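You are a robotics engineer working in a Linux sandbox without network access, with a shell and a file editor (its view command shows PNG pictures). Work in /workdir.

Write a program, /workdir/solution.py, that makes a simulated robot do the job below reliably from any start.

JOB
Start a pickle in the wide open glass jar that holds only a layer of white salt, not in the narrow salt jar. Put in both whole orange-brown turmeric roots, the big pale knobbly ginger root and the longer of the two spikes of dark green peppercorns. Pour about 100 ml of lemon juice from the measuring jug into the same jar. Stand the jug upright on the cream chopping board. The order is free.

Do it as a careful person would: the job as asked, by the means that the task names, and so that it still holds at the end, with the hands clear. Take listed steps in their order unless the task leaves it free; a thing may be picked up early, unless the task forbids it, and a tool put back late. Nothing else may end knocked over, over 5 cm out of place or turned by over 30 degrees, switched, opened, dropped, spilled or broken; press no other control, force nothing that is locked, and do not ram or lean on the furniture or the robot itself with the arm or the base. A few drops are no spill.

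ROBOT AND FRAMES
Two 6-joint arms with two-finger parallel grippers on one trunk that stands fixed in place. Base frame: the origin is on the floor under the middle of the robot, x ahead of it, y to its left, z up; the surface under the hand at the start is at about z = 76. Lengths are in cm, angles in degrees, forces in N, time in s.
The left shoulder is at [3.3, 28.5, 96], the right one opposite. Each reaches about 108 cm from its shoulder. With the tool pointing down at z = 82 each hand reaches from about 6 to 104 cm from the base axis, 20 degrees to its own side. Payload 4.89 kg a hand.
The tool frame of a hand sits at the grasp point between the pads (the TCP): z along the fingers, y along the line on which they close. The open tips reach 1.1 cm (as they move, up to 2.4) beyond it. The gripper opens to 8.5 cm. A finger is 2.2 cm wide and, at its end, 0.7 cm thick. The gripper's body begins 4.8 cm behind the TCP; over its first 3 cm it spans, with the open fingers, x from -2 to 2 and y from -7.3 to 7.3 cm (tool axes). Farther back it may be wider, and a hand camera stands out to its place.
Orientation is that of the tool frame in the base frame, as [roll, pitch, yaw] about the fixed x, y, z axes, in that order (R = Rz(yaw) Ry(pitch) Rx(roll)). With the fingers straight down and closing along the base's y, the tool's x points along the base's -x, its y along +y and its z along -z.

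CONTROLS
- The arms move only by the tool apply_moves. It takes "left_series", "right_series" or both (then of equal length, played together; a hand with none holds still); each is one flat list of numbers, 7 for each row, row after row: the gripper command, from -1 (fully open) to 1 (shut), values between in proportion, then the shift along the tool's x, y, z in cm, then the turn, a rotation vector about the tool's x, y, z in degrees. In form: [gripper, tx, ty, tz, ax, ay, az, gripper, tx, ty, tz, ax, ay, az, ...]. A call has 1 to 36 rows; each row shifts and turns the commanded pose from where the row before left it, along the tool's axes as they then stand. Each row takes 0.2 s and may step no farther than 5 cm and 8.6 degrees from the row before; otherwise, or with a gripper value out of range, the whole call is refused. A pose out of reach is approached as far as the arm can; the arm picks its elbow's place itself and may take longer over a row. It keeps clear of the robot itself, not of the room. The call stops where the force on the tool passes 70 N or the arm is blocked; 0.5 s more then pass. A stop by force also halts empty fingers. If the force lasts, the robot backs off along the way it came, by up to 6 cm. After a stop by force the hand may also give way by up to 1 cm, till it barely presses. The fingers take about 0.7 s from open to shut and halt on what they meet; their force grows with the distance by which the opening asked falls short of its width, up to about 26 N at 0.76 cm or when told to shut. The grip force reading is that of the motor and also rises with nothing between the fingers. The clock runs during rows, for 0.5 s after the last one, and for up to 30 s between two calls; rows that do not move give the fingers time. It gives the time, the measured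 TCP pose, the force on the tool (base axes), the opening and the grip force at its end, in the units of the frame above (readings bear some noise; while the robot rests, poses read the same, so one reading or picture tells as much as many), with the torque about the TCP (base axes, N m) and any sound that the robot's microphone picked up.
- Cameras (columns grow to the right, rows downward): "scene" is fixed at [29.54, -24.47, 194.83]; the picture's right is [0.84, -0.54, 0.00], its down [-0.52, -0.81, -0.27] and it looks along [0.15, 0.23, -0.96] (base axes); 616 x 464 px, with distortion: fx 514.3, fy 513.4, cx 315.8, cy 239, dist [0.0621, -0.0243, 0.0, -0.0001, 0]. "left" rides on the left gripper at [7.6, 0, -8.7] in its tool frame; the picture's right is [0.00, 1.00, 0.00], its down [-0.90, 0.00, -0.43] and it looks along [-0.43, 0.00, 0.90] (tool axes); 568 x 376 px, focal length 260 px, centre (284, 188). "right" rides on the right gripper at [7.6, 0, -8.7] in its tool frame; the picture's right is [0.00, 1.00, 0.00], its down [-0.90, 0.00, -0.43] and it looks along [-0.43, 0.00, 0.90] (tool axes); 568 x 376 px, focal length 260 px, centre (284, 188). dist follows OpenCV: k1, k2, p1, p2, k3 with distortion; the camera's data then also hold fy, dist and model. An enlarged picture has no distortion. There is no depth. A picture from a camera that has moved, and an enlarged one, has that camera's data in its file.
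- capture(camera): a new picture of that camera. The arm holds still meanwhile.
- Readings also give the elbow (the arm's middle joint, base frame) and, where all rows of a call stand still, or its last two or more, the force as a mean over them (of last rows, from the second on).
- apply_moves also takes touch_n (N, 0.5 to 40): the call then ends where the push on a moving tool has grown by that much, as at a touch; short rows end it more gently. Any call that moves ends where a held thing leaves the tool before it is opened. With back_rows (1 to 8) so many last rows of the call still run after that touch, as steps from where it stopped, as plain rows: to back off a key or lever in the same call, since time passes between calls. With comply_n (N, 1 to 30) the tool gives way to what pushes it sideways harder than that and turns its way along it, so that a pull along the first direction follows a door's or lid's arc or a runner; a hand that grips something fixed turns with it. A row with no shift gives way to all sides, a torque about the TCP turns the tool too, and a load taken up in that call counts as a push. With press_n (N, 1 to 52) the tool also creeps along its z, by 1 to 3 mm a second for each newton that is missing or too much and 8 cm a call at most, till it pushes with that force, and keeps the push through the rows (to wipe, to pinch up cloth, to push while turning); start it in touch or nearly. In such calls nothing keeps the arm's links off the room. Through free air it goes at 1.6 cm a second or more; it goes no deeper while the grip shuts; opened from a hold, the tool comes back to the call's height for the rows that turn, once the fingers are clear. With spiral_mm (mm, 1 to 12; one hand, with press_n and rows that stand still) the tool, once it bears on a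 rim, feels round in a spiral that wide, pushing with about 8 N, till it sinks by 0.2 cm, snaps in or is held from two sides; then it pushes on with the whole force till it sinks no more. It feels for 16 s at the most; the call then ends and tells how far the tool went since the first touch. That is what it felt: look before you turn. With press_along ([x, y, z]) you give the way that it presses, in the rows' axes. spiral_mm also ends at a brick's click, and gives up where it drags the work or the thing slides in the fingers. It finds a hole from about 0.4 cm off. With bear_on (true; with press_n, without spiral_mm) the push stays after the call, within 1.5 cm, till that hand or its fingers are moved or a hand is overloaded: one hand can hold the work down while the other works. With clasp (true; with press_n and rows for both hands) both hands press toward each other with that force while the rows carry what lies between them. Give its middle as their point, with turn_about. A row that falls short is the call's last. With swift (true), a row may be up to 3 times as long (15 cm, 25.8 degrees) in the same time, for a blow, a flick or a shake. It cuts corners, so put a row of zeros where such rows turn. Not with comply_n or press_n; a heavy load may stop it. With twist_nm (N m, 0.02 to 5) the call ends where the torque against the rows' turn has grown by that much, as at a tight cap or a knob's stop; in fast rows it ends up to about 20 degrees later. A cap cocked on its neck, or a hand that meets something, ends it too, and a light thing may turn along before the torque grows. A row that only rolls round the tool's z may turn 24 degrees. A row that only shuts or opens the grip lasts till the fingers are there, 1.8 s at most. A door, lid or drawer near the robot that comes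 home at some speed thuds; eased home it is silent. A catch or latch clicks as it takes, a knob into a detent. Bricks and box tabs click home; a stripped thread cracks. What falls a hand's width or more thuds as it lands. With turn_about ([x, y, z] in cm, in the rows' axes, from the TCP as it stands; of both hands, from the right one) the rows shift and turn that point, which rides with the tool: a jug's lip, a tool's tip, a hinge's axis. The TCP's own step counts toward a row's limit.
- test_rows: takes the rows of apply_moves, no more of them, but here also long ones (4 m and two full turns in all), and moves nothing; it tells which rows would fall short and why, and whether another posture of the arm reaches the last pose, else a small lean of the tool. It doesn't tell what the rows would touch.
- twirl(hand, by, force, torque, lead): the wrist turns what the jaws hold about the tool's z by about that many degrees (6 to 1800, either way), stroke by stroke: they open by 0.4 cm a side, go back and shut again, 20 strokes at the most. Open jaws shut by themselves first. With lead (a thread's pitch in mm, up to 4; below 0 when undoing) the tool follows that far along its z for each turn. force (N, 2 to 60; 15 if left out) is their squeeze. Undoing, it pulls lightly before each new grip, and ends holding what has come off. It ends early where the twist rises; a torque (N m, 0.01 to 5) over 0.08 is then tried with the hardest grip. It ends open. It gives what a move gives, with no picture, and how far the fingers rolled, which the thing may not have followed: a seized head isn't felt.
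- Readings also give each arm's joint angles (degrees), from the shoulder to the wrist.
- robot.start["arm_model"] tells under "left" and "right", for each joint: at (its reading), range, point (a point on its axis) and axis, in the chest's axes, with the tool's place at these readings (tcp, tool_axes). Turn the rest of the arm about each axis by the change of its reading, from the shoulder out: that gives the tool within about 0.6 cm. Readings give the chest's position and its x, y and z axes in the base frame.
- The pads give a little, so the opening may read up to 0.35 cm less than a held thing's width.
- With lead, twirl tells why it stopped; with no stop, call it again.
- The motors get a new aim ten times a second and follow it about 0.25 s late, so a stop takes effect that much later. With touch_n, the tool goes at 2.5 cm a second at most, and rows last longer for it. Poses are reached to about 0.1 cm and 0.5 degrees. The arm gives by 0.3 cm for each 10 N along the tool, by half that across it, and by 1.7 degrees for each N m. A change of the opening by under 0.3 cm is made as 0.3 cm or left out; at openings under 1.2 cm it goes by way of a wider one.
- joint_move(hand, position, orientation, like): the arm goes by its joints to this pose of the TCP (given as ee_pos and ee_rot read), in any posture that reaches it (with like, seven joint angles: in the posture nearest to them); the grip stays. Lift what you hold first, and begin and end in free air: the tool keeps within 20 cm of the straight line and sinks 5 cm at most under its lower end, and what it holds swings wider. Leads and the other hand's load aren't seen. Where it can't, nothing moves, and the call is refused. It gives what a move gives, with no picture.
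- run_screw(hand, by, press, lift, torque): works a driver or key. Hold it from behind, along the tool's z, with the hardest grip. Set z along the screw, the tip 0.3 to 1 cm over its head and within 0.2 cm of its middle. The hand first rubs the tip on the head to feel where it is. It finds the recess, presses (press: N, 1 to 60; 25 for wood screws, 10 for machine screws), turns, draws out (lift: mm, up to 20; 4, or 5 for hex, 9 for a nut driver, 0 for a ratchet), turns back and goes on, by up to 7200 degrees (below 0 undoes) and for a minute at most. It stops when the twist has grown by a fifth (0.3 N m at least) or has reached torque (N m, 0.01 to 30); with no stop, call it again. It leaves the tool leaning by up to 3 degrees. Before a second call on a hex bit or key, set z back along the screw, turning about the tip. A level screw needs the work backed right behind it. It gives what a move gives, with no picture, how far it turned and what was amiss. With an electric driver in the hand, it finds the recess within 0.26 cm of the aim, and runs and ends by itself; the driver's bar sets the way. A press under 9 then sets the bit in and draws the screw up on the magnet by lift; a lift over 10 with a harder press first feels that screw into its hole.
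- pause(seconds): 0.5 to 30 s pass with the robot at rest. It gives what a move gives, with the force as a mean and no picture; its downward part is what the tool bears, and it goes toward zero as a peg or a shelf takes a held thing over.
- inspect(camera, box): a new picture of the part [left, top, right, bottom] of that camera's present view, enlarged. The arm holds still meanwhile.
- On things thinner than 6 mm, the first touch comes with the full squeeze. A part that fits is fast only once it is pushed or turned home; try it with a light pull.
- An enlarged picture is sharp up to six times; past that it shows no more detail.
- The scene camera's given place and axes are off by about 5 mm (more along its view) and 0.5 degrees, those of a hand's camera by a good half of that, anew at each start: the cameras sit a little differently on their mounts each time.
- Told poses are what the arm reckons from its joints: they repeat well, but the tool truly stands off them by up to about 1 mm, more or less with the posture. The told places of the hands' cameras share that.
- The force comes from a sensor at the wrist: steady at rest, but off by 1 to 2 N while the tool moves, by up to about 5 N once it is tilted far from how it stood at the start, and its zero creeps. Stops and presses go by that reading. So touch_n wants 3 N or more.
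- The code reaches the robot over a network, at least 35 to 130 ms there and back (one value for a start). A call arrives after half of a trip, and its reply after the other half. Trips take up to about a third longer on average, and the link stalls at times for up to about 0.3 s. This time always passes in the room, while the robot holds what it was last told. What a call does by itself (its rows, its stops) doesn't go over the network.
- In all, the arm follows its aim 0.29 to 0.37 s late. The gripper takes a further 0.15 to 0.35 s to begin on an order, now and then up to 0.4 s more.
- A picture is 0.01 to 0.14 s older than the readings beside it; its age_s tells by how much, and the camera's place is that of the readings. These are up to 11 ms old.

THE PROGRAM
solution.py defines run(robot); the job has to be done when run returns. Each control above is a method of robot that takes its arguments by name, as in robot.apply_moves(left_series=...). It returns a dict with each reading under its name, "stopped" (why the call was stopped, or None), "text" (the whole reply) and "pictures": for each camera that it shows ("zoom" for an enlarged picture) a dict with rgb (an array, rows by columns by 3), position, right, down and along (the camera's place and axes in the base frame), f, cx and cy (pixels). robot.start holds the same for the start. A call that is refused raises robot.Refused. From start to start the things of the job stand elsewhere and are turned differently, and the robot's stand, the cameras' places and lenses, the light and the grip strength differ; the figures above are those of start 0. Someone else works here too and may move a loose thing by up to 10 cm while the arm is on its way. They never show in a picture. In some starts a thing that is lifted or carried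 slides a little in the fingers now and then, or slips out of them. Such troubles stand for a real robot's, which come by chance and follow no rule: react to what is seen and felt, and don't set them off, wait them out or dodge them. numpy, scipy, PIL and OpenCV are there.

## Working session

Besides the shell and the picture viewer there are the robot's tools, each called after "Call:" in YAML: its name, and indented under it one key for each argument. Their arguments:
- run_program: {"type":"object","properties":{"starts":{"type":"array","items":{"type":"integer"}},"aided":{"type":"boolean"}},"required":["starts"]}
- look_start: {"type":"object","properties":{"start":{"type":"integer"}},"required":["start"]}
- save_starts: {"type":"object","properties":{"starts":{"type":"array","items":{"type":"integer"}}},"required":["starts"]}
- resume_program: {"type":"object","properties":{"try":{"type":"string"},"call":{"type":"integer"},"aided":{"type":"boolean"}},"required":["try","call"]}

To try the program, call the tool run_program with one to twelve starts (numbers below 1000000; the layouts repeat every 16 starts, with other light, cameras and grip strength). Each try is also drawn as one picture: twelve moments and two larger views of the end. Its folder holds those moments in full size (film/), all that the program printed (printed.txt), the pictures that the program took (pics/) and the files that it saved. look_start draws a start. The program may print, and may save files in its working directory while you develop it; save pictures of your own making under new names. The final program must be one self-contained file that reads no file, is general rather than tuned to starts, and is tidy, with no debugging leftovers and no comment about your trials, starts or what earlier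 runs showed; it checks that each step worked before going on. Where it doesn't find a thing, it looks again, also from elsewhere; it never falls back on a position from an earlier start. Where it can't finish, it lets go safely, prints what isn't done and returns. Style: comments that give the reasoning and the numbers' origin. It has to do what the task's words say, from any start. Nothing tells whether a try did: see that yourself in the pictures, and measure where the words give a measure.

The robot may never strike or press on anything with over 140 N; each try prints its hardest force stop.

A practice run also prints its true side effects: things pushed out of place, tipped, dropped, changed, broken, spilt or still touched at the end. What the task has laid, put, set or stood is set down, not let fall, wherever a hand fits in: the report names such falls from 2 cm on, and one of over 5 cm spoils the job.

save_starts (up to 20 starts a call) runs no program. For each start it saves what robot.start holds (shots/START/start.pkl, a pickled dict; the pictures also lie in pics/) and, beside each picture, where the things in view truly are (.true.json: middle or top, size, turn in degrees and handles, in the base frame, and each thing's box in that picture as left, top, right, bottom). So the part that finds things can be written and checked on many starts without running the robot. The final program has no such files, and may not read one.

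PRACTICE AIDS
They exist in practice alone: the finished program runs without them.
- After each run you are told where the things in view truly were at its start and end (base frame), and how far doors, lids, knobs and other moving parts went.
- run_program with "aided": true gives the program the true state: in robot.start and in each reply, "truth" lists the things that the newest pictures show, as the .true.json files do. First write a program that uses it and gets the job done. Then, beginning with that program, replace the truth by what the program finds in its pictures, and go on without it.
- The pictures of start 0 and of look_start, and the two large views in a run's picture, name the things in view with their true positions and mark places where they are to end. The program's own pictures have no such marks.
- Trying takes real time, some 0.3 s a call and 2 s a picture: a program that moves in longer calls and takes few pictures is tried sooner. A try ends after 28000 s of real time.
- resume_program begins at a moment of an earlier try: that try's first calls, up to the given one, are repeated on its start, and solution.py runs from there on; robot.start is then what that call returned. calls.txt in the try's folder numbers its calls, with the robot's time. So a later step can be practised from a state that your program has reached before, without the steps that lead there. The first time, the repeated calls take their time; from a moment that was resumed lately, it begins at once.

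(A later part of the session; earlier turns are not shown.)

View /tmp/a.png

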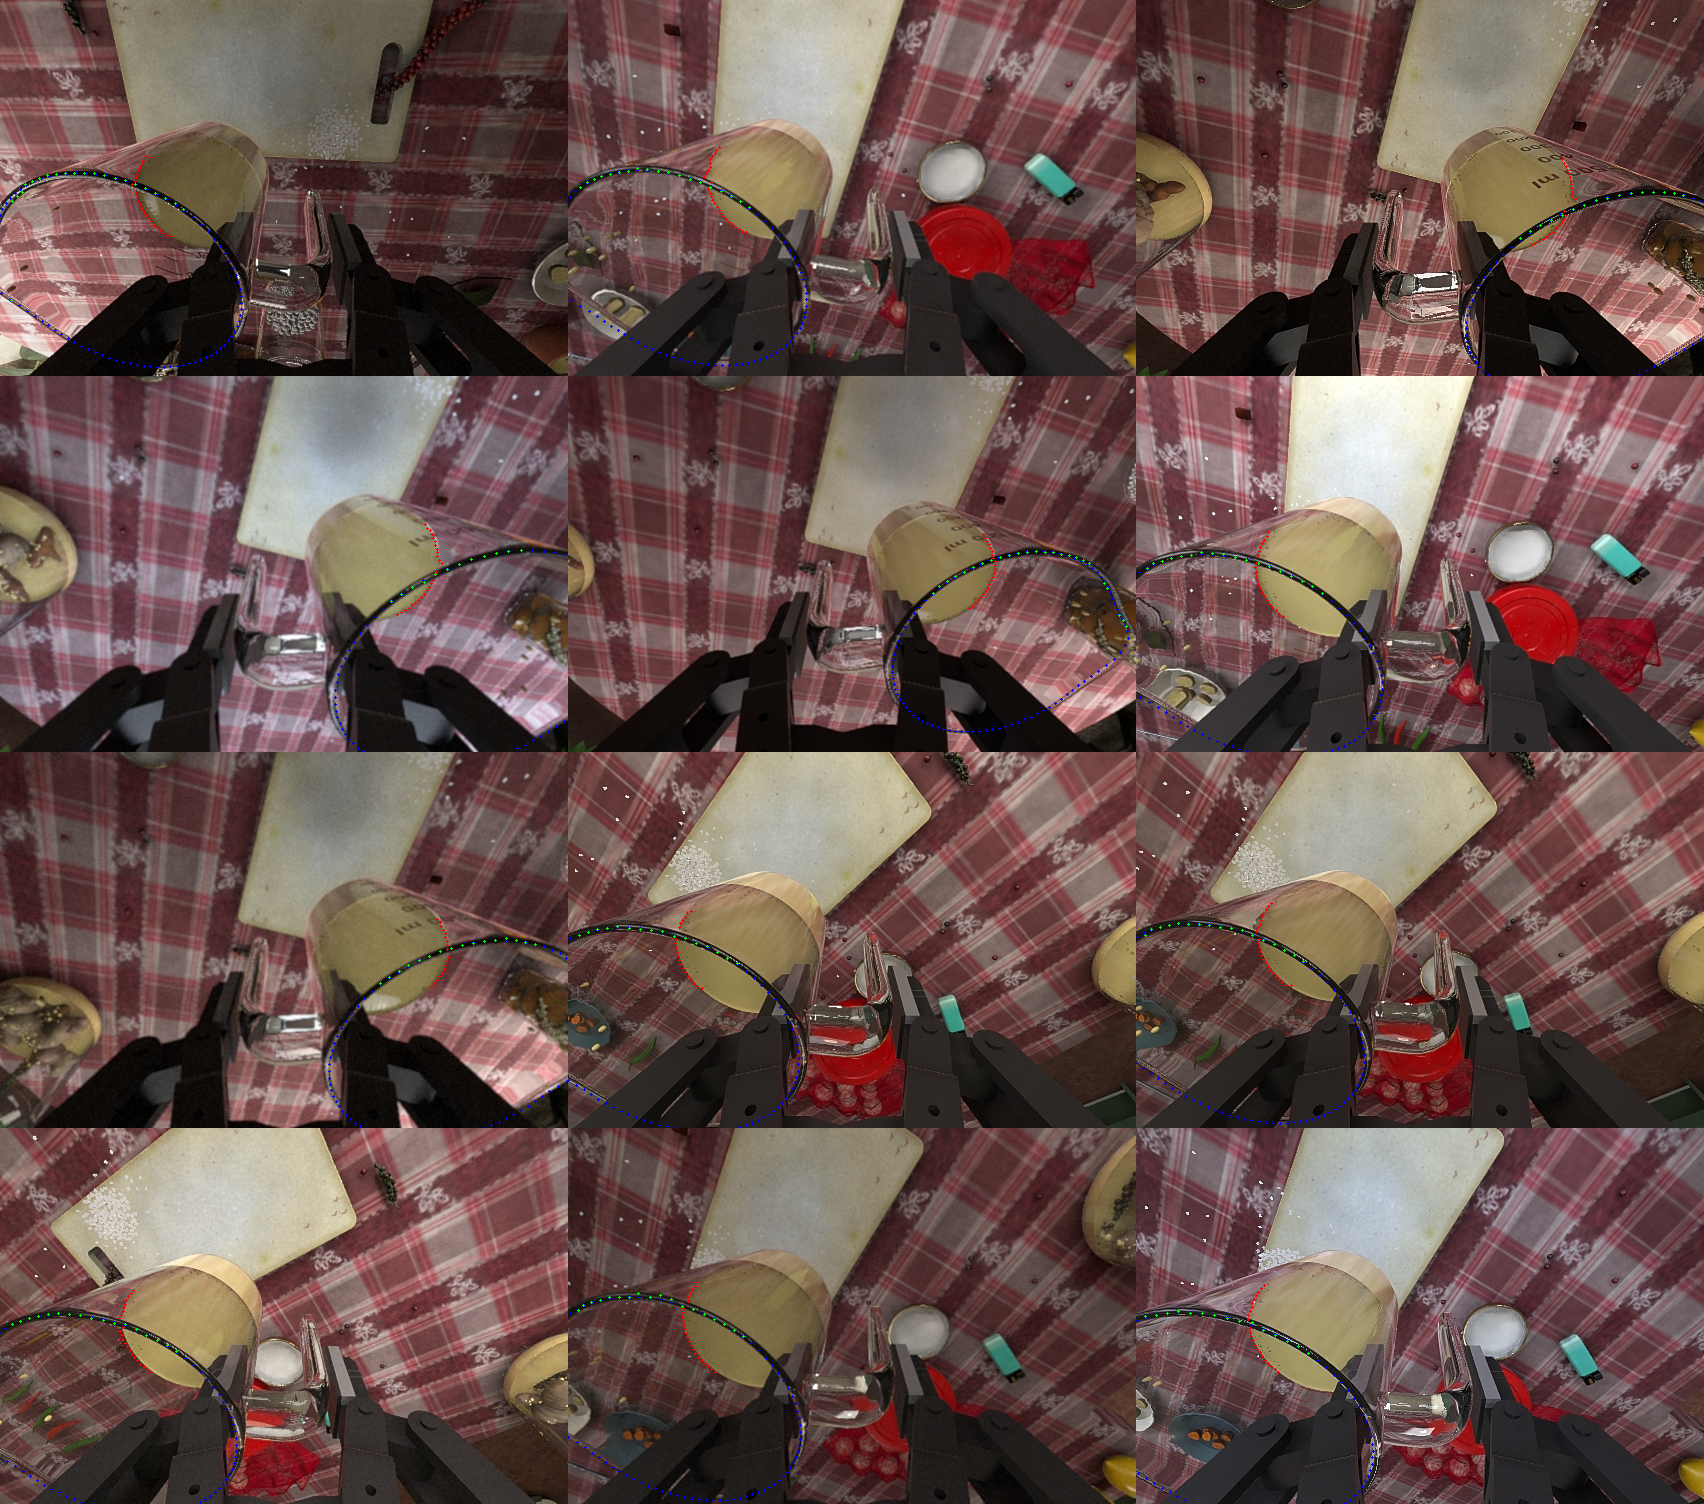

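```bash
cd /workdir/dev && wc -l *.py && cat p1_head.py p2_kin.py
```

```text
    74 base.py
    14 e1.py
    18 e2.py
    31 e3.py
    20 e4.py
    34 e5.py
     5 exp1.py
    53 held.py
    10 inhand.py
     9 kin_test.py
    14 lib.py
    10 mont.py
    32 p1_head.py
   226 p2_kin.py
   206 p3_vis.py
   178 p4_glass.py
   238 p5_plan.py
   101 p6_arms.py
   547 p7_job.py
    24 plantest.py
    29 pourdata.py
    26 pourtest.py
    37 routetest.py
    16 sheet.py
    64 shim.py
    12 t.py
    11 t2.py
    23 tv.py
    13 vis0.py
    11 vm.py
  2086 total
"""Start a pickle: roots and pepper spike into the wide jar, 100 ml of juice after them,
then the jug onto the chopping board.

Lengths are in cm, angles in degrees. One arm works while the other is parked. The scene
camera tells roughly where things are; the working hand's camera measures each of them
again just before it is touched, since it may have been moved in the meantime.
"""
from dataclasses import dataclass
from itertools import product

import cv2
import numpy as np
from scipy.optimize import least_squares
from scipy.spatial.transform import Rotation

# ------------------------------------------------------------------ sizes of the things
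# Measured on side views of the things. Heights count from a thing's own foot.

TABLE = 76.0
BOARD_TOP = TABLE + 0.8
BOARD_SIZE = (27.4, 14.7)
JAR_RADIUS, JAR_MOUTH, JAR_RIM = 6.05, 5.05, TABLE + 15.2   # outside, inside the neck, top
JUG_FLOOR, JUG_RIM, JUG_RADIUS = 0.3, 11.5, 4.8
JUG_LIP, JUG_HANDLE = 5.6, 8.2      # from the axis to the spout's tip and the handle's back
THICKNESS = {"turmeric": 1.7, "spike": 1.2, "ginger": 2.9}

WANTED_ML = 100.0


class Trouble(Exception):
    """A step did not work; the text says what was seen or felt."""


# ------------------------------------------------------------------------------- poses
# A pose is [x, y, z, lean x, lean y, yaw]. The yaw is the heading of the tool's -x (away
# from its camera) with the fingers down; the lean then swings the fingers toward that
# level direction. Such poses interpolate linearly, and a held jug stays upright at lean 0.

UP = np.array([0.0, 0.0, 1.0])
FINGERS_DOWN = np.diag([-1.0, 1.0, -1.0])


def heading(angle):
    return np.stack([np.cos(np.radians(angle)), np.sin(np.radians(angle))], -1)


def bearing(vector):
    return np.degrees(np.arctan2(vector[1], vector[0]))


def wrap(angle):
    return (angle + 180.0) % 360.0 - 180.0


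def apart(a, b):
    return np.linalg.norm(np.asarray(a)[..., :2] - np.asarray(b)[..., :2], axis=-1)


def make_pose(xy, z, yaw, lean=(0.0, 0.0)):
    return np.array([xy[0], xy[1], z, lean[0], lean[1], yaw], float)


def raised(pose, by):
    return pose + [0, 0, by, 0, 0, 0]


def alike(a, b, cm, degrees):
    turned = max(apart(a[3:], b[3:]), abs(wrap(a[5] - b[5])))
    return np.linalg.norm(a[:3] - b[:3]) < cm and turned < degrees


def at_height(xy, z):
    return np.concatenate([xy, np.broadcast_to(z, np.shape(xy)[:-1])[..., None]], -1)


def axes_of(poses):
    """The tool's axes, as columns, for one pose or many."""
    zero = np.zeros_like(poses[..., 5])
    lean = Rotation.from_rotvec(np.stack([poses[..., 4], -poses[..., 3], zero], -1), degrees=True)
    yaw = Rotation.from_rotvec(np.stack([zero, zero, poses[..., 5]], -1), degrees=True)
    return (lean * yaw).as_matrix() @ FINGERS_DOWN


def pose_from(position, axes):
    z = axes[:, 2]
    lean = z[:2] / max(np.hypot(*z[:2]), 1e-9) * np.degrees(np.arccos(np.clip(-z[2], -1, 1)))
    back = Rotation.from_rotvec([-lean[1], lean[0], 0], degrees=True).apply(-axes[:, 0])
    return make_pose(position, position[2], bearing(back), lean)


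def to_base(poses, points):
    """Points given in the tool's frame, in the base frame."""
    return points @ np.swapaxes(axes_of(poses), -1, -2) + poses[..., None, :3]


def to_tool(pose, points):
    return (points - pose[:3]) @ axes_of(pose)


def along_path(waypoints, step, turn, eased=False):
    """Poses from the first waypoint to the last, at most step cm and turn degrees apart."""
    waypoints = np.array(waypoints)
    waypoints[:, 5] = np.unwrap(waypoints[:, 5], period=360)
    change = np.diff(waypoints, axis=0)
    turned = np.linalg.norm(change[:, 3:5], axis=1) + np.abs(change[:, 5])
    cost = np.maximum(np.linalg.norm(change[:, :3], axis=1) / step, turned / turn) + 1e-6
    marks = np.concatenate([[0], np.cumsum(cost)])
    ramp = np.array([0.1, 0.3, 0.5, 0.7, 0.9] if eased else [])     # a second up to speed
    cruise = np.ones(max(int(np.ceil(marks[-1] - 2 * ramp.sum())), 1))
    done = np.cumsum(np.concatenate([[0], ramp, cruise, ramp[::-1]]))
    return np.stack([np.interp(done / done[-1] * marks[-1], marks, w) for w in waypoints.T], 1)


# ---------------------------------------------------------------------- reach and room
# Link lengths and joint ranges are those of robot.start["arm_model"]. The left arm is the
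# mirror image of the right one.

HANDS = ("left", "right")
SHOULDER = {"left": np.array([6.0, 42.0, 96.0]), "right": np.array([6.0, -42.0, 96.0])}
UPPER_ARM, FOREARM, WRIST_SIDE, WRIST_LINK, HAND_LENGTH = 42.5, 39.2, 13.4, 10.0, 24.2
# The ranges less a margin, which also keeps off the stretched elbow and the straight wrist.
JOINT_LOW = np.array([-100, -70, 8, -55, 12, -170])
JOINT_HIGH = np.array([120, 100, 155, 262, 168, 170])
PARKED = {"left": make_pose((36, 62), 118, 0), "right": make_pose((36, -62), 118, 0)}
LINK_RADIUS = 6.0


def solve_arm(hand, poses):
    """Joint angles (NaN out of reach) and points along the arm, from the shoulder out."""
    mirror = np.array([1, -1 if hand == "left" else 1, 1])
    axes = axes_of(poses)
    x, z = axes[..., 0] * mirror, axes[..., 2] * mirror
    wrist = (poses[:, :3] - SHOULDER[hand]) * mirror - HAND_LENGTH * z

    def dot(a, b):
        return np.sum(a * b, -1)

    with np.errstate(invalid="ignore"):
        q1 = np.arctan2(wrist[:, 1], wrist[:, 0]) - np.arcsin(WRIST_SIDE / apart(wrist, [0, 0]))
        out = at_height(heading(np.degrees(q1)), 0.0)
        side = np.cross(UP, out)
        pitch = np.arctan2(-dot(z, out), -z[:, 2])
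        link = out * np.cos(pitch)[:, None] - UP * np.sin(pitch)[:, None]
        end = wrist - WRIST_LINK * link - WRIST_SIDE * side
        q3 = np.arccos((dot(end, end) - UPPER_ARM ** 2 - FOREARM ** 2) / (2 * UPPER_ARM * FOREARM))
    q2 = (np.arctan2(dot(end, out), end[:, 2])
          - np.arctan2(FOREARM * np.sin(q3), UPPER_ARM + FOREARM * np.cos(q3)))
    q5 = np.arccos(np.clip(dot(z, side), -1, 1))
    q6 = np.arctan2(dot(np.cross(x, link), z), -dot(link, x))
    elbow = UPPER_ARM * (out * np.sin(q2)[:, None] + UP * np.cos(q2)[:, None])
    points = [elbow * k + WRIST_SIDE * side for k in np.linspace(0, 1, 5)]
    points += [elbow + (end - elbow) * k for k in np.linspace(0, 1, 5)]
    points += [end + WRIST_SIDE * side, wrist]
    return (np.degrees(np.stack([q1, q2, q3, q2 + q3 - pitch, q5, q6], 1)),
            np.stack(points, 1) * mirror + SHOULDER[hand])


def joint_slack(joints):
    """Degrees left to the nearest limit, pose by pose; negative out of reach."""
    return np.nan_to_num(np.minimum(joints - JOINT_LOW, JOINT_HIGH - joints).min(1), nan=-90.0)


def slack(hand, *poses):
    return joint_slack(solve_arm(hand, np.array(poses))[0]).min()


def first_in_reach(hand, poses):
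    """The first of some poses at which the elbow is still well bent."""
    return poses[np.argmax(np.nan_to_num(solve_arm(hand, poses)[0][:, 2]) > JOINT_LOW[2] + 12)]


def leaning_out(hand, pose):
    """The pose with the fingers leant ever farther away from the shoulder, which adds reach."""
    outward = heading(bearing(pose[:3] - SHOULDER[hand]))
    return pose + np.arange(0, 55, 5)[:, None] * [0, 0, 0, *outward, 0]


def fingertip(gap):
    """How far the tips reach beyond the TCP: they swing forward as they close."""
    return np.interp(gap, [2.0, 3.5, 5.5, 8.5], [2.4, 2.3, 2.0, 1.1])


def hand_points(gap):
    """Points on the gripper's outline in the tool frame (measured with the other camera)."""
    half, tip = gap / 2, fingertip(gap)
    corners = np.array([[1.1, half + 0.7, tip], [1.1, half + 1.4, tip - 0.8],
                        [1.2, half + 1.4, tip - 4.0], [1.4, half + 3.1, tip - 4.9],
                        [1.2, 6.3 + 0.2 * half, tip - 9.3]])
    finger = np.concatenate([np.linspace(a, b, 4) for a, b in zip(corners, corners[1:])])
    rings = [at_height(3.9 * heading(np.arange(0, 360, 45)), z) for z in (-10, -14, -18)]
    boxes = [[x, y, z] for y in (-1.7, 1.7)
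             for x, z in ((-5.6, -8.3), (-5.6, -12.3), (6.3, -9.3), (8.8, -8.2), (10, -10.6))]
    palm = [[x, y, -4.8] for x in (-2, 2) for y in (-2, 0, 2)]
    return np.concatenate([finger * [i, j, 1] for i in (-1, 1) for j in (-1, 1)]
                          + rings + [boxes, palm])


def room(hand, poses, carried, obstacles):
    """Pose by pose, the least distance of the arm and of what it carries (points in the
    tool frame) from the obstacles (upright cylinders: x, y, radius, top) and the robot."""
    links = np.nan_to_num(solve_arm(hand, poses)[1])
    moving = to_base(poses, carried)
    points = np.concatenate([moving, links[:, 7:]], 1)
    radius = np.repeat([0.0, LINK_RADIUS], [moving.shape[1], links.shape[1] - 7])
    least = links[:, 7:, 2].min(1) - LINK_RADIUS - TABLE - 3     # low things lie about
    for x, y, size, top in obstacles:
        aside, above = apart(points, [x, y]) - size, points[..., 2] - top
        distance = np.where((aside > 0) & (above > 0), np.hypot(aside, above),
                            np.maximum(aside, above))
        least = np.minimum(least, (distance - radius).min(1))
    other = HANDS[hand == "left"]
    idle = np.concatenate([solve_arm(other, PARKED[other][None])[1][0],
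                           to_base(PARKED[other], np.outer([0, -8, -16], UP))])
    to_idle = np.linalg.norm(points[:, ::3, None] - idle, axis=-1).min((1, 2)) - 2 * LINK_RADIUS
    to_own = np.linalg.norm(moving[:, ::2, None] - links[:, None, :10], axis=-1).min((1, 2))
    to_trunk = moving[..., 0].min(1) - 12.0
    return np.min([least, to_idle, to_own - LINK_RADIUS, to_trunk], axis=0)


def find_route(hand, start, goal, carried, obstacles, upright=False, not_over=None):
    """Waypoints of a free way from start to goal, or None.

    A short way may be straight. A long one goes up till all that is carried is higher than
    the jar, wherever that now stands, and if need be higher still or round the side. The
    wrist turns whichever way its range allows.
    """
    cruise = JAR_RIM + 3 + start[2] - to_base(start, carried)[:, 2].min()
    detours = [distance * heading(bearing(goal - start) + angle)
               for distance in (8, 16, 26) for angle in (90, -90, 45, -45, 135, -135)]
    turn = wrap(goal[5] - start[5])
    heights = [TABLE] * int(apart(start, goal) < 12) + [cruise, cruise + 7, cruise + 14]

    def lifted(pose, height):
        top = raised(pose, max(height - pose[2], 0))
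        return first_in_reach(hand, np.linspace(top, pose, 12) if upright else leaning_out(hand, top))

    for detour, height, spin in product([(0, 0), *detours], heights,
                                        (turn, turn - np.copysign(360, turn))):
        end = np.append(goal[:5], start[5] + spin)
        middle = (start + end) / 2 + [*detour, 0, 0, 0, 0]
        between = (start, middle, end) if height > TABLE else (middle,)
        route = [start, *(lifted(pose, height) for pose in between), end]
        poses = along_path(route, 2.5, 8.0)
        joints = solve_arm(hand, poses)[0]
        spare = joint_slack(joints)
        if spare.min() < min(0, spare[0]) or not np.abs(np.diff(joints, axis=0)).max() < 25:
            continue
        free = room(hand, poses, carried, obstacles)
        if free[-1] < 0.3:
            return None
        if not_over is not None:
            free = np.minimum(free, apart(poses, not_over) - JUG_RADIUS)
        # 3 cm of room on the way; near the ends no more than the ends have themselves.
        near = [f - 0.3 + 0.15 * np.linalg.norm(poses[:, :3] - p[:3], axis=1)
                for f, p in ((free[0], start), (free[-1], end))]
        if np.all(free >= np.minimum(3.0, np.minimum(*near))):
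            return route
    return None
```

```bash
cd /workdir/dev && cat p3_vis.py
```

```text
# ------------------------------------------------------------------------------ seeing

YELLOW, RED, LIGHT = 0, 1, 2


class View:
    """A picture as three tints: log G/B (yellow), log R/G (red) and log G (light).

    The tints count from white. The cloth's red checks serve as the reference, which takes
    out the light and the camera's colour cast: they are 0.42 redder than white, 0.04 less
    yellow and 0.65 darker. What is out of sight or behind the fingers reads NaN.
    """

    def __init__(self, picture, hidden=()):
        self.camera = picture
        self.position = np.asarray(picture["position"], float)
        self.rgb = picture["rgb"].astype(np.float32)
        red, green, blue = cv2.split(np.log(cv2.GaussianBlur(self.rgb, (0, 0), 0.7) + 4))
        self.tints = np.dstack([green - blue, red - green, green])
        pinkness = red - 2 * green + blue
        checks = (pinkness > 0.27) & (pinkness < 0.8) & (green > 3.2)
        if checks.mean() > 0.01:
            self.tints -= np.median(self.tints[checks], axis=0) - np.float32([-0.04, 0.42, -0.65])
        blind = np.zeros(green.shape, np.uint8)
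        for points in hidden:
            cv2.fillConvexPoly(blind, cv2.convexHull(self.pixels(points).astype(np.int32)), 1)
        self.tints[blind > 0] = np.nan

    def pixels(self, points):
        camera, offset = self.camera, points - self.position
        depth = np.maximum(offset @ camera["along"], 0.5)
        x, y = offset @ camera["right"] / depth, offset @ camera["down"] / depth
        if camera.get("dist") is not None:
            k1, k2, p1, p2, k3 = camera["dist"]
            r2 = np.minimum(x * x + y * y, 1.5)
            k = 1 + r2 * (k1 + r2 * (k2 + r2 * k3))
            x, y = (x * k + 2 * p1 * x * y + p2 * (r2 + 2 * x * x),
                    y * k + 2 * p2 * x * y + p1 * (r2 + 2 * y * y))
        return np.stack([camera["f"] * x + camera["cx"],
                         camera.get("fy", camera["f"]) * y + camera["cy"]], -1)

    def sample(self, points):
        """The tints at a two-dimensional array of points."""
        where = (self.pixels(points) - 0.5).astype(np.float32)
        return cv2.remap(self.tints, where, None, cv2.INTER_LINEAR, borderValue=(np.nan,) * 3)

    def slide(self, xy, z_from, z_to):
        """Where the line of sight through a point passes another height."""
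        eye = self.position
        return eye[:2] + (xy - eye[:2]) * (eye[2] - z_to) / (eye[2] - z_from)


class Chart:
    """A view redrawn as seen from straight above, true to scale at one height."""

    def __init__(self, view, z, centre, half, cell):
        steps = np.arange(-half, half + cell / 2, cell)
        self.xy = np.stack(np.meshgrid(steps, steps, indexing="ij"), -1) + centre[:2]
        self.cell = cell
        self.yellow, self.red, self.light = cv2.split(view.sample(at_height(self.xy, z)))
        self.seen = np.isfinite(self.light)
        self.checks = (self.red - self.yellow > 0.27) & (self.red - self.yellow < 0.8)

    def disc(self, diameter):
        size = 2 * max(round(diameter / self.cell / 2), 1) + 1
        return cv2.getStructuringElement(cv2.MORPH_ELLIPSE, (size, size))

    def morph(self, mask, operation, diameter):
        return cv2.morphologyEx(mask.astype(np.uint8), operation, self.disc(diameter)) > 0

    def dip(self, values, width):
        """How far values lie under their surroundings, in patches up to a width."""
        values = np.where(self.seen, values, np.float32(-9))
        return cv2.morphologyEx(values, cv2.MORPH_BLACKHAT, self.disc(width)) * self.seen

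    def blobs(self, mask, smallest, largest):
        """The connected patches of a mask whose area in cm^2 lies in a range."""
        count, labels, stats, _ = cv2.connectedComponentsWithStats(mask.astype(np.uint8))
        return [labels == i for i in range(1, count)
                if smallest < stats[i, cv2.CC_STAT_AREA] * self.cell ** 2 < largest]

    def halo(self, blob, width):
        return self.morph(blob, cv2.MORPH_DILATE, 2 * width) & ~blob


@dataclass
class Board:
    centre: np.ndarray
    yaw: float

    def covers(self, xy, margin=0.0):
        local = (xy - self.centre) @ heading(np.array([self.yaw, self.yaw + 90])).T
        return np.all(np.abs(local) < np.array(BOARD_SIZE) / 2 + margin, axis=-1)


@dataclass
class Solid:
    """A root or the spike, lying: its area as seen from above and what it lies on."""
    kind: str
    points: np.ndarray
    thick: np.ndarray       # which of the points belong to the body, not to a thin shoot
    floor: float

    @property
    def centre(self):
        return self.points.mean(0)


def find_board(view, centre, half):
    """Match a pale rectangle with cloth round it. Hidden parts count neither way, and what
    they leave open is settled in favour of the place given."""
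    chart = Chart(view, BOARD_TOP, centre, half + 17, 0.25)
    pale = (chart.red < 0.1) & (chart.red > -0.2) & (chart.light > -0.8) & (chart.yellow < 0.36)
    pale &= (chart.yellow > 0.07) | chart.morph(pale, cv2.MORPH_OPEN, 6.0)
    vote = pale.astype(np.float32) - chart.checks
    steps = np.arange(-17, 17.1, chart.cell)
    grid = np.stack(np.meshgrid(steps, steps, indexing="ij"), -1)

    def match(yaw):
        board = Board(np.zeros(2), yaw)
        inside, out_to = board.covers(grid), board.covers(grid, 1.5)
        score = cv2.filter2D(vote, -1, (2.0 * inside - out_to) / inside.sum(),
                             borderType=cv2.BORDER_CONSTANT)
        score -= 0.02 * apart(chart.xy, centre) / half
        return score.max(), yaw, np.argmax(score)

    rough = max(map(match, range(0, 180, 6)))[1]
    score, yaw, index = max(map(match, range(rough - 4, rough + 5)))
    return Board(chart.xy.reshape(-1, 2)[index], yaw) if score > 0.4 else None


# Area in cm^2 and length in cm. The short spike is 4 cm long, the wanted one 9 cm.
SOLID_SIZE = {"turmeric": (3.5, 14, 3.5, 7.5), "spike": (3.5, 17, 6.3, 12),
              "ginger": (22, 58, 8.5, 14)}


def coloured(chart, kind, on_board):
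    """Where a chart has the colour of a kind. The board is as yellow as ginger, but greener."""
    yellow, red, light = chart.yellow, chart.red, chart.light
    if kind == "turmeric":
        mask = (yellow > 0.33) & (red > 0.17)
    elif kind == "spike":
        mask = (chart.dip(light - yellow, 2.6) > 0.5) & (red < 0.14) & (yellow > 0.08)
    else:
        mask = (yellow > 0.11) & (yellow < 0.45) & (red < 0.2) & (~on_board | (red > 0.06))
    return chart.morph(chart.morph(mask, cv2.MORPH_CLOSE, 0.4), cv2.MORPH_OPEN, 0.4)


def find_solids(view, kind, centre, half, board):
    """The things of a kind that lie on the cloth or the board, nearest to centre first."""
    height = TABLE + THICKNESS[kind] / 2
    chart = Chart(view, height, centre, half + 6, 0.08 if half < 30 else 0.2)
    on_board = board.covers(view.slide(chart.xy, height, BOARD_TOP), 0.3)
    mask = coloured(chart, kind, on_board)
    smallest, largest, shortest, longest = SOLID_SIZE[kind]
    found = []
    for blob in chart.blobs(mask, smallest, largest):
        points = chart.xy[blob]
        length = 2 * cv2.minEnclosingCircle(points.astype(np.float32))[1]
        # Pickles, slices in dishes and the floor have like colours, but no cloth round them.
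        around = chart.halo(blob, 2.0)
        on_table = np.mean((chart.checks | on_board)[around]) > 0.3
        if shortest < length < longest and on_table and chart.seen[chart.halo(blob, 0.3)].all():
            floor = BOARD_TOP if np.mean(on_board[blob]) > 0.4 else TABLE
            thick = chart.morph(blob, cv2.MORPH_OPEN, 0.65 * THICKNESS[kind])[blob]
            found.append(Solid(kind, view.slide(points, height, height + floor - TABLE), thick, floor))
    return sorted(found, key=lambda solid: apart(solid.centre, centre))


def newly_in_jar(before, after, kind, jar):
    """The area in cm^2 on the jar's floor that has taken on a kind's colour."""
    charts = [Chart(view, TABLE + 2.5, jar, 9, 0.08) for view in (before, after)]
    old, new = (coloured(chart, kind, np.False_) for chart in charts)
    return np.sum(new & ~old & (apart(charts[0].xy, jar) < JAR_RADIUS + 0.5)) * 0.08 ** 2


def find_juice(view, centre, half):
    """Rough places of the jug, from the pale yellow disc in it (lemons are far yellower)."""
    chart = Chart(view, TABLE + 5, centre, half + 6, 0.25)
    mask = (chart.yellow > 0.3) & (chart.yellow < 0.65) & (chart.red < 0.15) & (chart.light > -0.6)
    blobs = chart.blobs(chart.morph(mask, cv2.MORPH_OPEN, 3.0), 20, 110)
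    return [chart.xy[blob].mean(0) for blob in sorted(blobs, key=np.sum, reverse=True)]


def find_salt(view, centre, half, board):
    """Rough places of jars with salt, the widest white patch first."""
    chart = Chart(view, TABLE + 1, centre, half + 6, 0.25)
    white = (np.abs(chart.red) < 0.09) & (np.abs(chart.yellow) < 0.08) & (chart.light > -0.6)
    white &= ~board.covers(chart.xy, 1.0)
    solid = chart.morph(chart.morph(white, cv2.MORPH_CLOSE, 0.6), cv2.MORPH_OPEN, 4.0)
    blobs = [blob for blob in chart.blobs(solid, 20, 120)
             if np.mean(chart.checks[chart.halo(blob, 3.0)]) > 0.15]
    return [chart.xy[blob].mean(0) for blob in sorted(blobs, key=np.sum, reverse=True)]


def find_pickle_jars(view, centre, half):
    """Tall bystanders, by their orange lid or yellow filling, as cylinders to keep off."""
    chart = Chart(view, TABLE + 11, centre, half + 10, 0.25)
    mask = chart.morph(chart.morph(chart.yellow > 0.7, cv2.MORPH_CLOSE, 1.0), cv2.MORPH_OPEN, 3.0)
    cylinders = []
    for blob in chart.blobs(mask, 25, 400):
        middle, radius = cv2.minEnclosingCircle(chart.xy[blob].astype(np.float32))
        cylinders.append((*middle, radius + 1.0, TABLE + (21 if radius > 5.5 else 15)))
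    return cylinders
```

```bash
cd /workdir/dev && cat p4_glass.py
```

```text
# ---------------------------------------------------------------------- seeing the glass
# Glass hardly shows, but a rim is a thin dark line, clearest in the red channel, in which
# the cloth's pattern is faint.

JAR_RING, JUG_RING = 5.1, 4.68      # radii of those lines
AROUND = np.arange(-180, 180, 4.0)
OUTWARD = at_height(heading(AROUND), 0.0)


def jug_outline(angle):
    """The radius of the jug's rim by the angle from its spout."""
    return JUG_RING * (1 + 0.205 * np.exp(-(wrap(angle) / 17.5) ** 2))


def juice_radius(level):
    """The jug's inside is a cone; this one agrees with all five marks on its side."""
    return 3.88 + 0.052 * level


def juice_volume(level):
    return np.pi * (juice_radius(level) ** 3 - juice_radius(JUG_FLOOR) ** 3) / (3 * 0.052)


def jug_axes(spout, tilt=0.0):
    """The jug's own axes: x toward the spout, z up along it."""
    return Rotation.from_euler("yz", [tilt, spout], degrees=True).as_matrix()


@dataclass
class Jug:
    foot: np.ndarray        # the middle of its underside
    axes: np.ndarray
    level: float = None     # of the juice, if measured

    def at(self, points):
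        return self.foot + np.asarray(points) @ self.axes.T


def line_votes(chart):
    return np.minimum(chart.dip(chart.red + chart.light, 0.6) / 0.3, 1)


def find_ring(view, z, radius, near, half):
    """The middle of a dark ring at a height, or None. A part of it may be hidden.

    Votes just inside and outside the ring count against it, so grainy salt scores nothing.
    """
    chart = Chart(view, z, near, half + radius + 1, 0.07)
    steps = np.arange(-round((radius + 0.8) / chart.cell), round((radius + 0.8) / chart.cell) + 1)
    off = np.abs(np.hypot(*np.meshgrid(steps, steps)) * chart.cell - radius)
    ring, beside = (band / band.sum() for band in (off < 0.12, (off > 0.3) & (off < 0.6)))
    score = cv2.filter2D(line_votes(chart), -1, ring - beside, borderType=cv2.BORDER_CONSTANT)
    in_sight = cv2.filter2D(np.float32(chart.seen), -1, ring, borderType=cv2.BORDER_CONSTANT)
    score *= (apart(chart.xy, near) < half) / np.maximum(in_sight, 0.6)
    best = np.unravel_index(np.argmax(score), score.shape)
    return chart.xy[best] if score[best] > 0.15 else None


def trace(view, points, outward, reach, edge=False):
    """Search across a curve for a dark line or, with edge, for where the yellow ends.

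    Returns the points found and how clear each is (0 where the search is out of sight).
    """
    steps = np.arange(-reach - 0.3, reach + 0.3, 0.02)
    across = points[:, None] + steps[:, None] * outward[:, None]
    tints = cv2.blur(view.sample(across), (3, 1))
    if edge:
        response = (tints[:, 10:-20] - tints[:, 20:-10])[..., YELLOW]
    else:
        red = cv2.blur(tints[..., RED] + tints[..., LIGHT], (7, 1))
        response = np.minimum(red[:, :-30], red[:, 30:]) - red[:, 15:-15]
    response = np.nan_to_num(response)
    return across[np.arange(len(points)), response.argmax(1) + 15], response.max(1)


def find_jar(view, near, half):
    """The wide jar's rim as (x, y, radius), or None. No other rim here is as wide and high.
    The radius is left free: a camera that sits too high or too low makes it seem to differ."""
    best, most = None, 0.4 * len(AROUND)
    for radius in JAR_RING + np.array([0, -0.15, 0.15]):
        centre = find_ring(view, JAR_RIM, radius, near, half)
        if centre is None:
            continue
        ring = np.append(centre, radius)
        for reach in (0.3, 0.15):
            curve = at_height(ring[:2], JAR_RIM) + ring[2] * OUTWARD
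            points, clear = trace(view, curve, OUTWARD, reach)
            fit = least_squares(lambda p: np.append(apart(points[clear > 0.08], p) - p[2], p[2] - radius),
                                ring, loss="cauchy", f_scale=0.05)
            ring = fit.x
        on_ring = np.sum(np.abs(fit.fun) < 0.08)
        NOTE('find_jar',on_ring,fit.x)
        if on_ring > most:
            best, most = ring, on_ring
    return best


def camera_error(looks):
    """How far a hand's camera sits off its told place, in the tool frame.

    Each look is (tool axes, told place, rim as found). From whichever side, the rim is
    truly in one place and of its known size. The mount is good to about 0.5 cm.
    """
    def misfit(p):
        off = [0.1 * p[:3]]
        for axes, told, ring in looks:
            eye = told + axes @ p[:3]
            scale = (eye[2] - JAR_RIM) / (told[2] - JAR_RIM)
            off += [eye[:2] + scale * (ring[:2] - told[:2]) - p[3:], [2 * (scale * ring[2] - JAR_RING)]]
        return np.concatenate(off)

    return least_squares(misfit, [0, 0, 0, *looks[0][2][:2]]).x[:3]


def find_jug(view, near, half, floor):
    """The standing jug, or None. Its spout is where the rim leaves the ring, and opposite
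    to that the handle's bend shows as a dark patch 7.6 cm from the axis."""
    centre = find_ring(view, floor + JUG_RIM, JUG_RING, near, half)
    if centre is None:
        return None
    chart = Chart(view, floor + JUG_RIM, centre, 10, 0.07)
    votes = cv2.GaussianBlur(line_votes(chart), (0, 0), 1.5)
    shifts = np.array(list(product(np.arange(-0.3, 0.35, 0.1), repeat=2)))
    bend = np.array([[-7.6, y, JUG_RIM - 1.3] for y in np.linspace(-0.8, 0.8, 8)])
    model = np.concatenate([jug_outline(AROUND)[:, None] * OUTWARD + JUG_RIM * UP, bend])

    def match(spout):
        points = Jug(at_height(centre, floor), jug_axes(spout)).at(model)
        seen_at = view.slide(points[:, :2], points[:, 2:], floor + JUG_RIM) + shifts[:, None]
        cells = np.round((seen_at - chart.xy[0, 0]) / chart.cell).astype(int)
        scores = votes[tuple(np.clip(cells, 0, len(votes) - 1).T)].sum(0)
        return scores.max(), spout, np.argmax(scores)

    _, spout, shift = max(map(match, AROUND))
    return measure_jug(view, Jug(at_height(centre + shifts[shift], floor), jug_axes(spout)))


def measure_jug(view, guess):
    """Fit a standing jug's place, turn and filling to its rim and the juice's edge, or None.

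    Only the part of the edge that is seen through the mouth counts, as the wall bends the
    light. The unknowns are the jug's shift, its turn and the juice's level.
    """
    def moved(p):
        return Jug(guess.foot + p[:3], jug_axes(p[3]) @ guess.axes, p[4])

    def from_axis(jug, points, level):
        """Where the points are seen at a level of the jug, in its own frame."""
        seen_at = view.slide(points[:, :2], points[:, 2:], jug.foot[2] + level)
        return (seen_at - jug.foot[:2]) @ jug.axes[:2, :2]

    def trace_juice(jug, level, reach):
        ring = jug.at(level * UP) + juice_radius(level) * OUTWARD
        points, clear = trace(view, ring, OUTWARD, reach, edge=True)
        return points, clear * (apart(from_axis(jug, ring, JUG_RIM), [0, 0]) < JUG_RING - 0.5)

    def misfit(p, rim, edge):
        rim, edge = from_axis(moved(p), rim, JUG_RIM), from_axis(moved(p), edge, p[4])
        off = np.concatenate([apart(rim, [0, 0]) - jug_outline(bearing(rim.T)),
                              apart(edge, [0, 0]) - juice_radius(p[4])])
        return np.append(np.arctan(off / 0.1), p[:4] / [2, 2, 0.3, 20])     # strays count little

    p = np.zeros(5)
    p[4] = max(np.arange(0.6, 10.6, 0.2), key=lambda level: trace_juice(guess, level, 0.1)[1].sum())
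    for reach in (0.4, 0.4, 0.2):
        jug = moved(p)
        outline = jug.at(jug_outline(AROUND)[:, None] * OUTWARD + JUG_RIM * UP)
        rim, rim_clear = trace(view, outline, OUTWARD @ jug.axes.T, reach)
        edge, edge_clear = trace_juice(jug, p[4], reach)
        rim, edge = rim[rim_clear > 0.15], edge[edge_clear > 0.12]
        fit = least_squares(misfit, p, args=(rim, edge))
        p = fit.x
    close = np.abs(fit.fun[:-4]) < 0.7
    NOTE('measure_jug',len(rim),close[:len(rim)].sum(),len(edge),close[len(rim):].sum(),p,juice_volume(p[4]),rim=rim,edge=edge)
    if close[:len(rim)].sum() < 32 or close[len(rim):].sum() < 10:
        return None
    return moved(p * [1, 1, 0, 1, 1])       # a change in height is the camera's error
```

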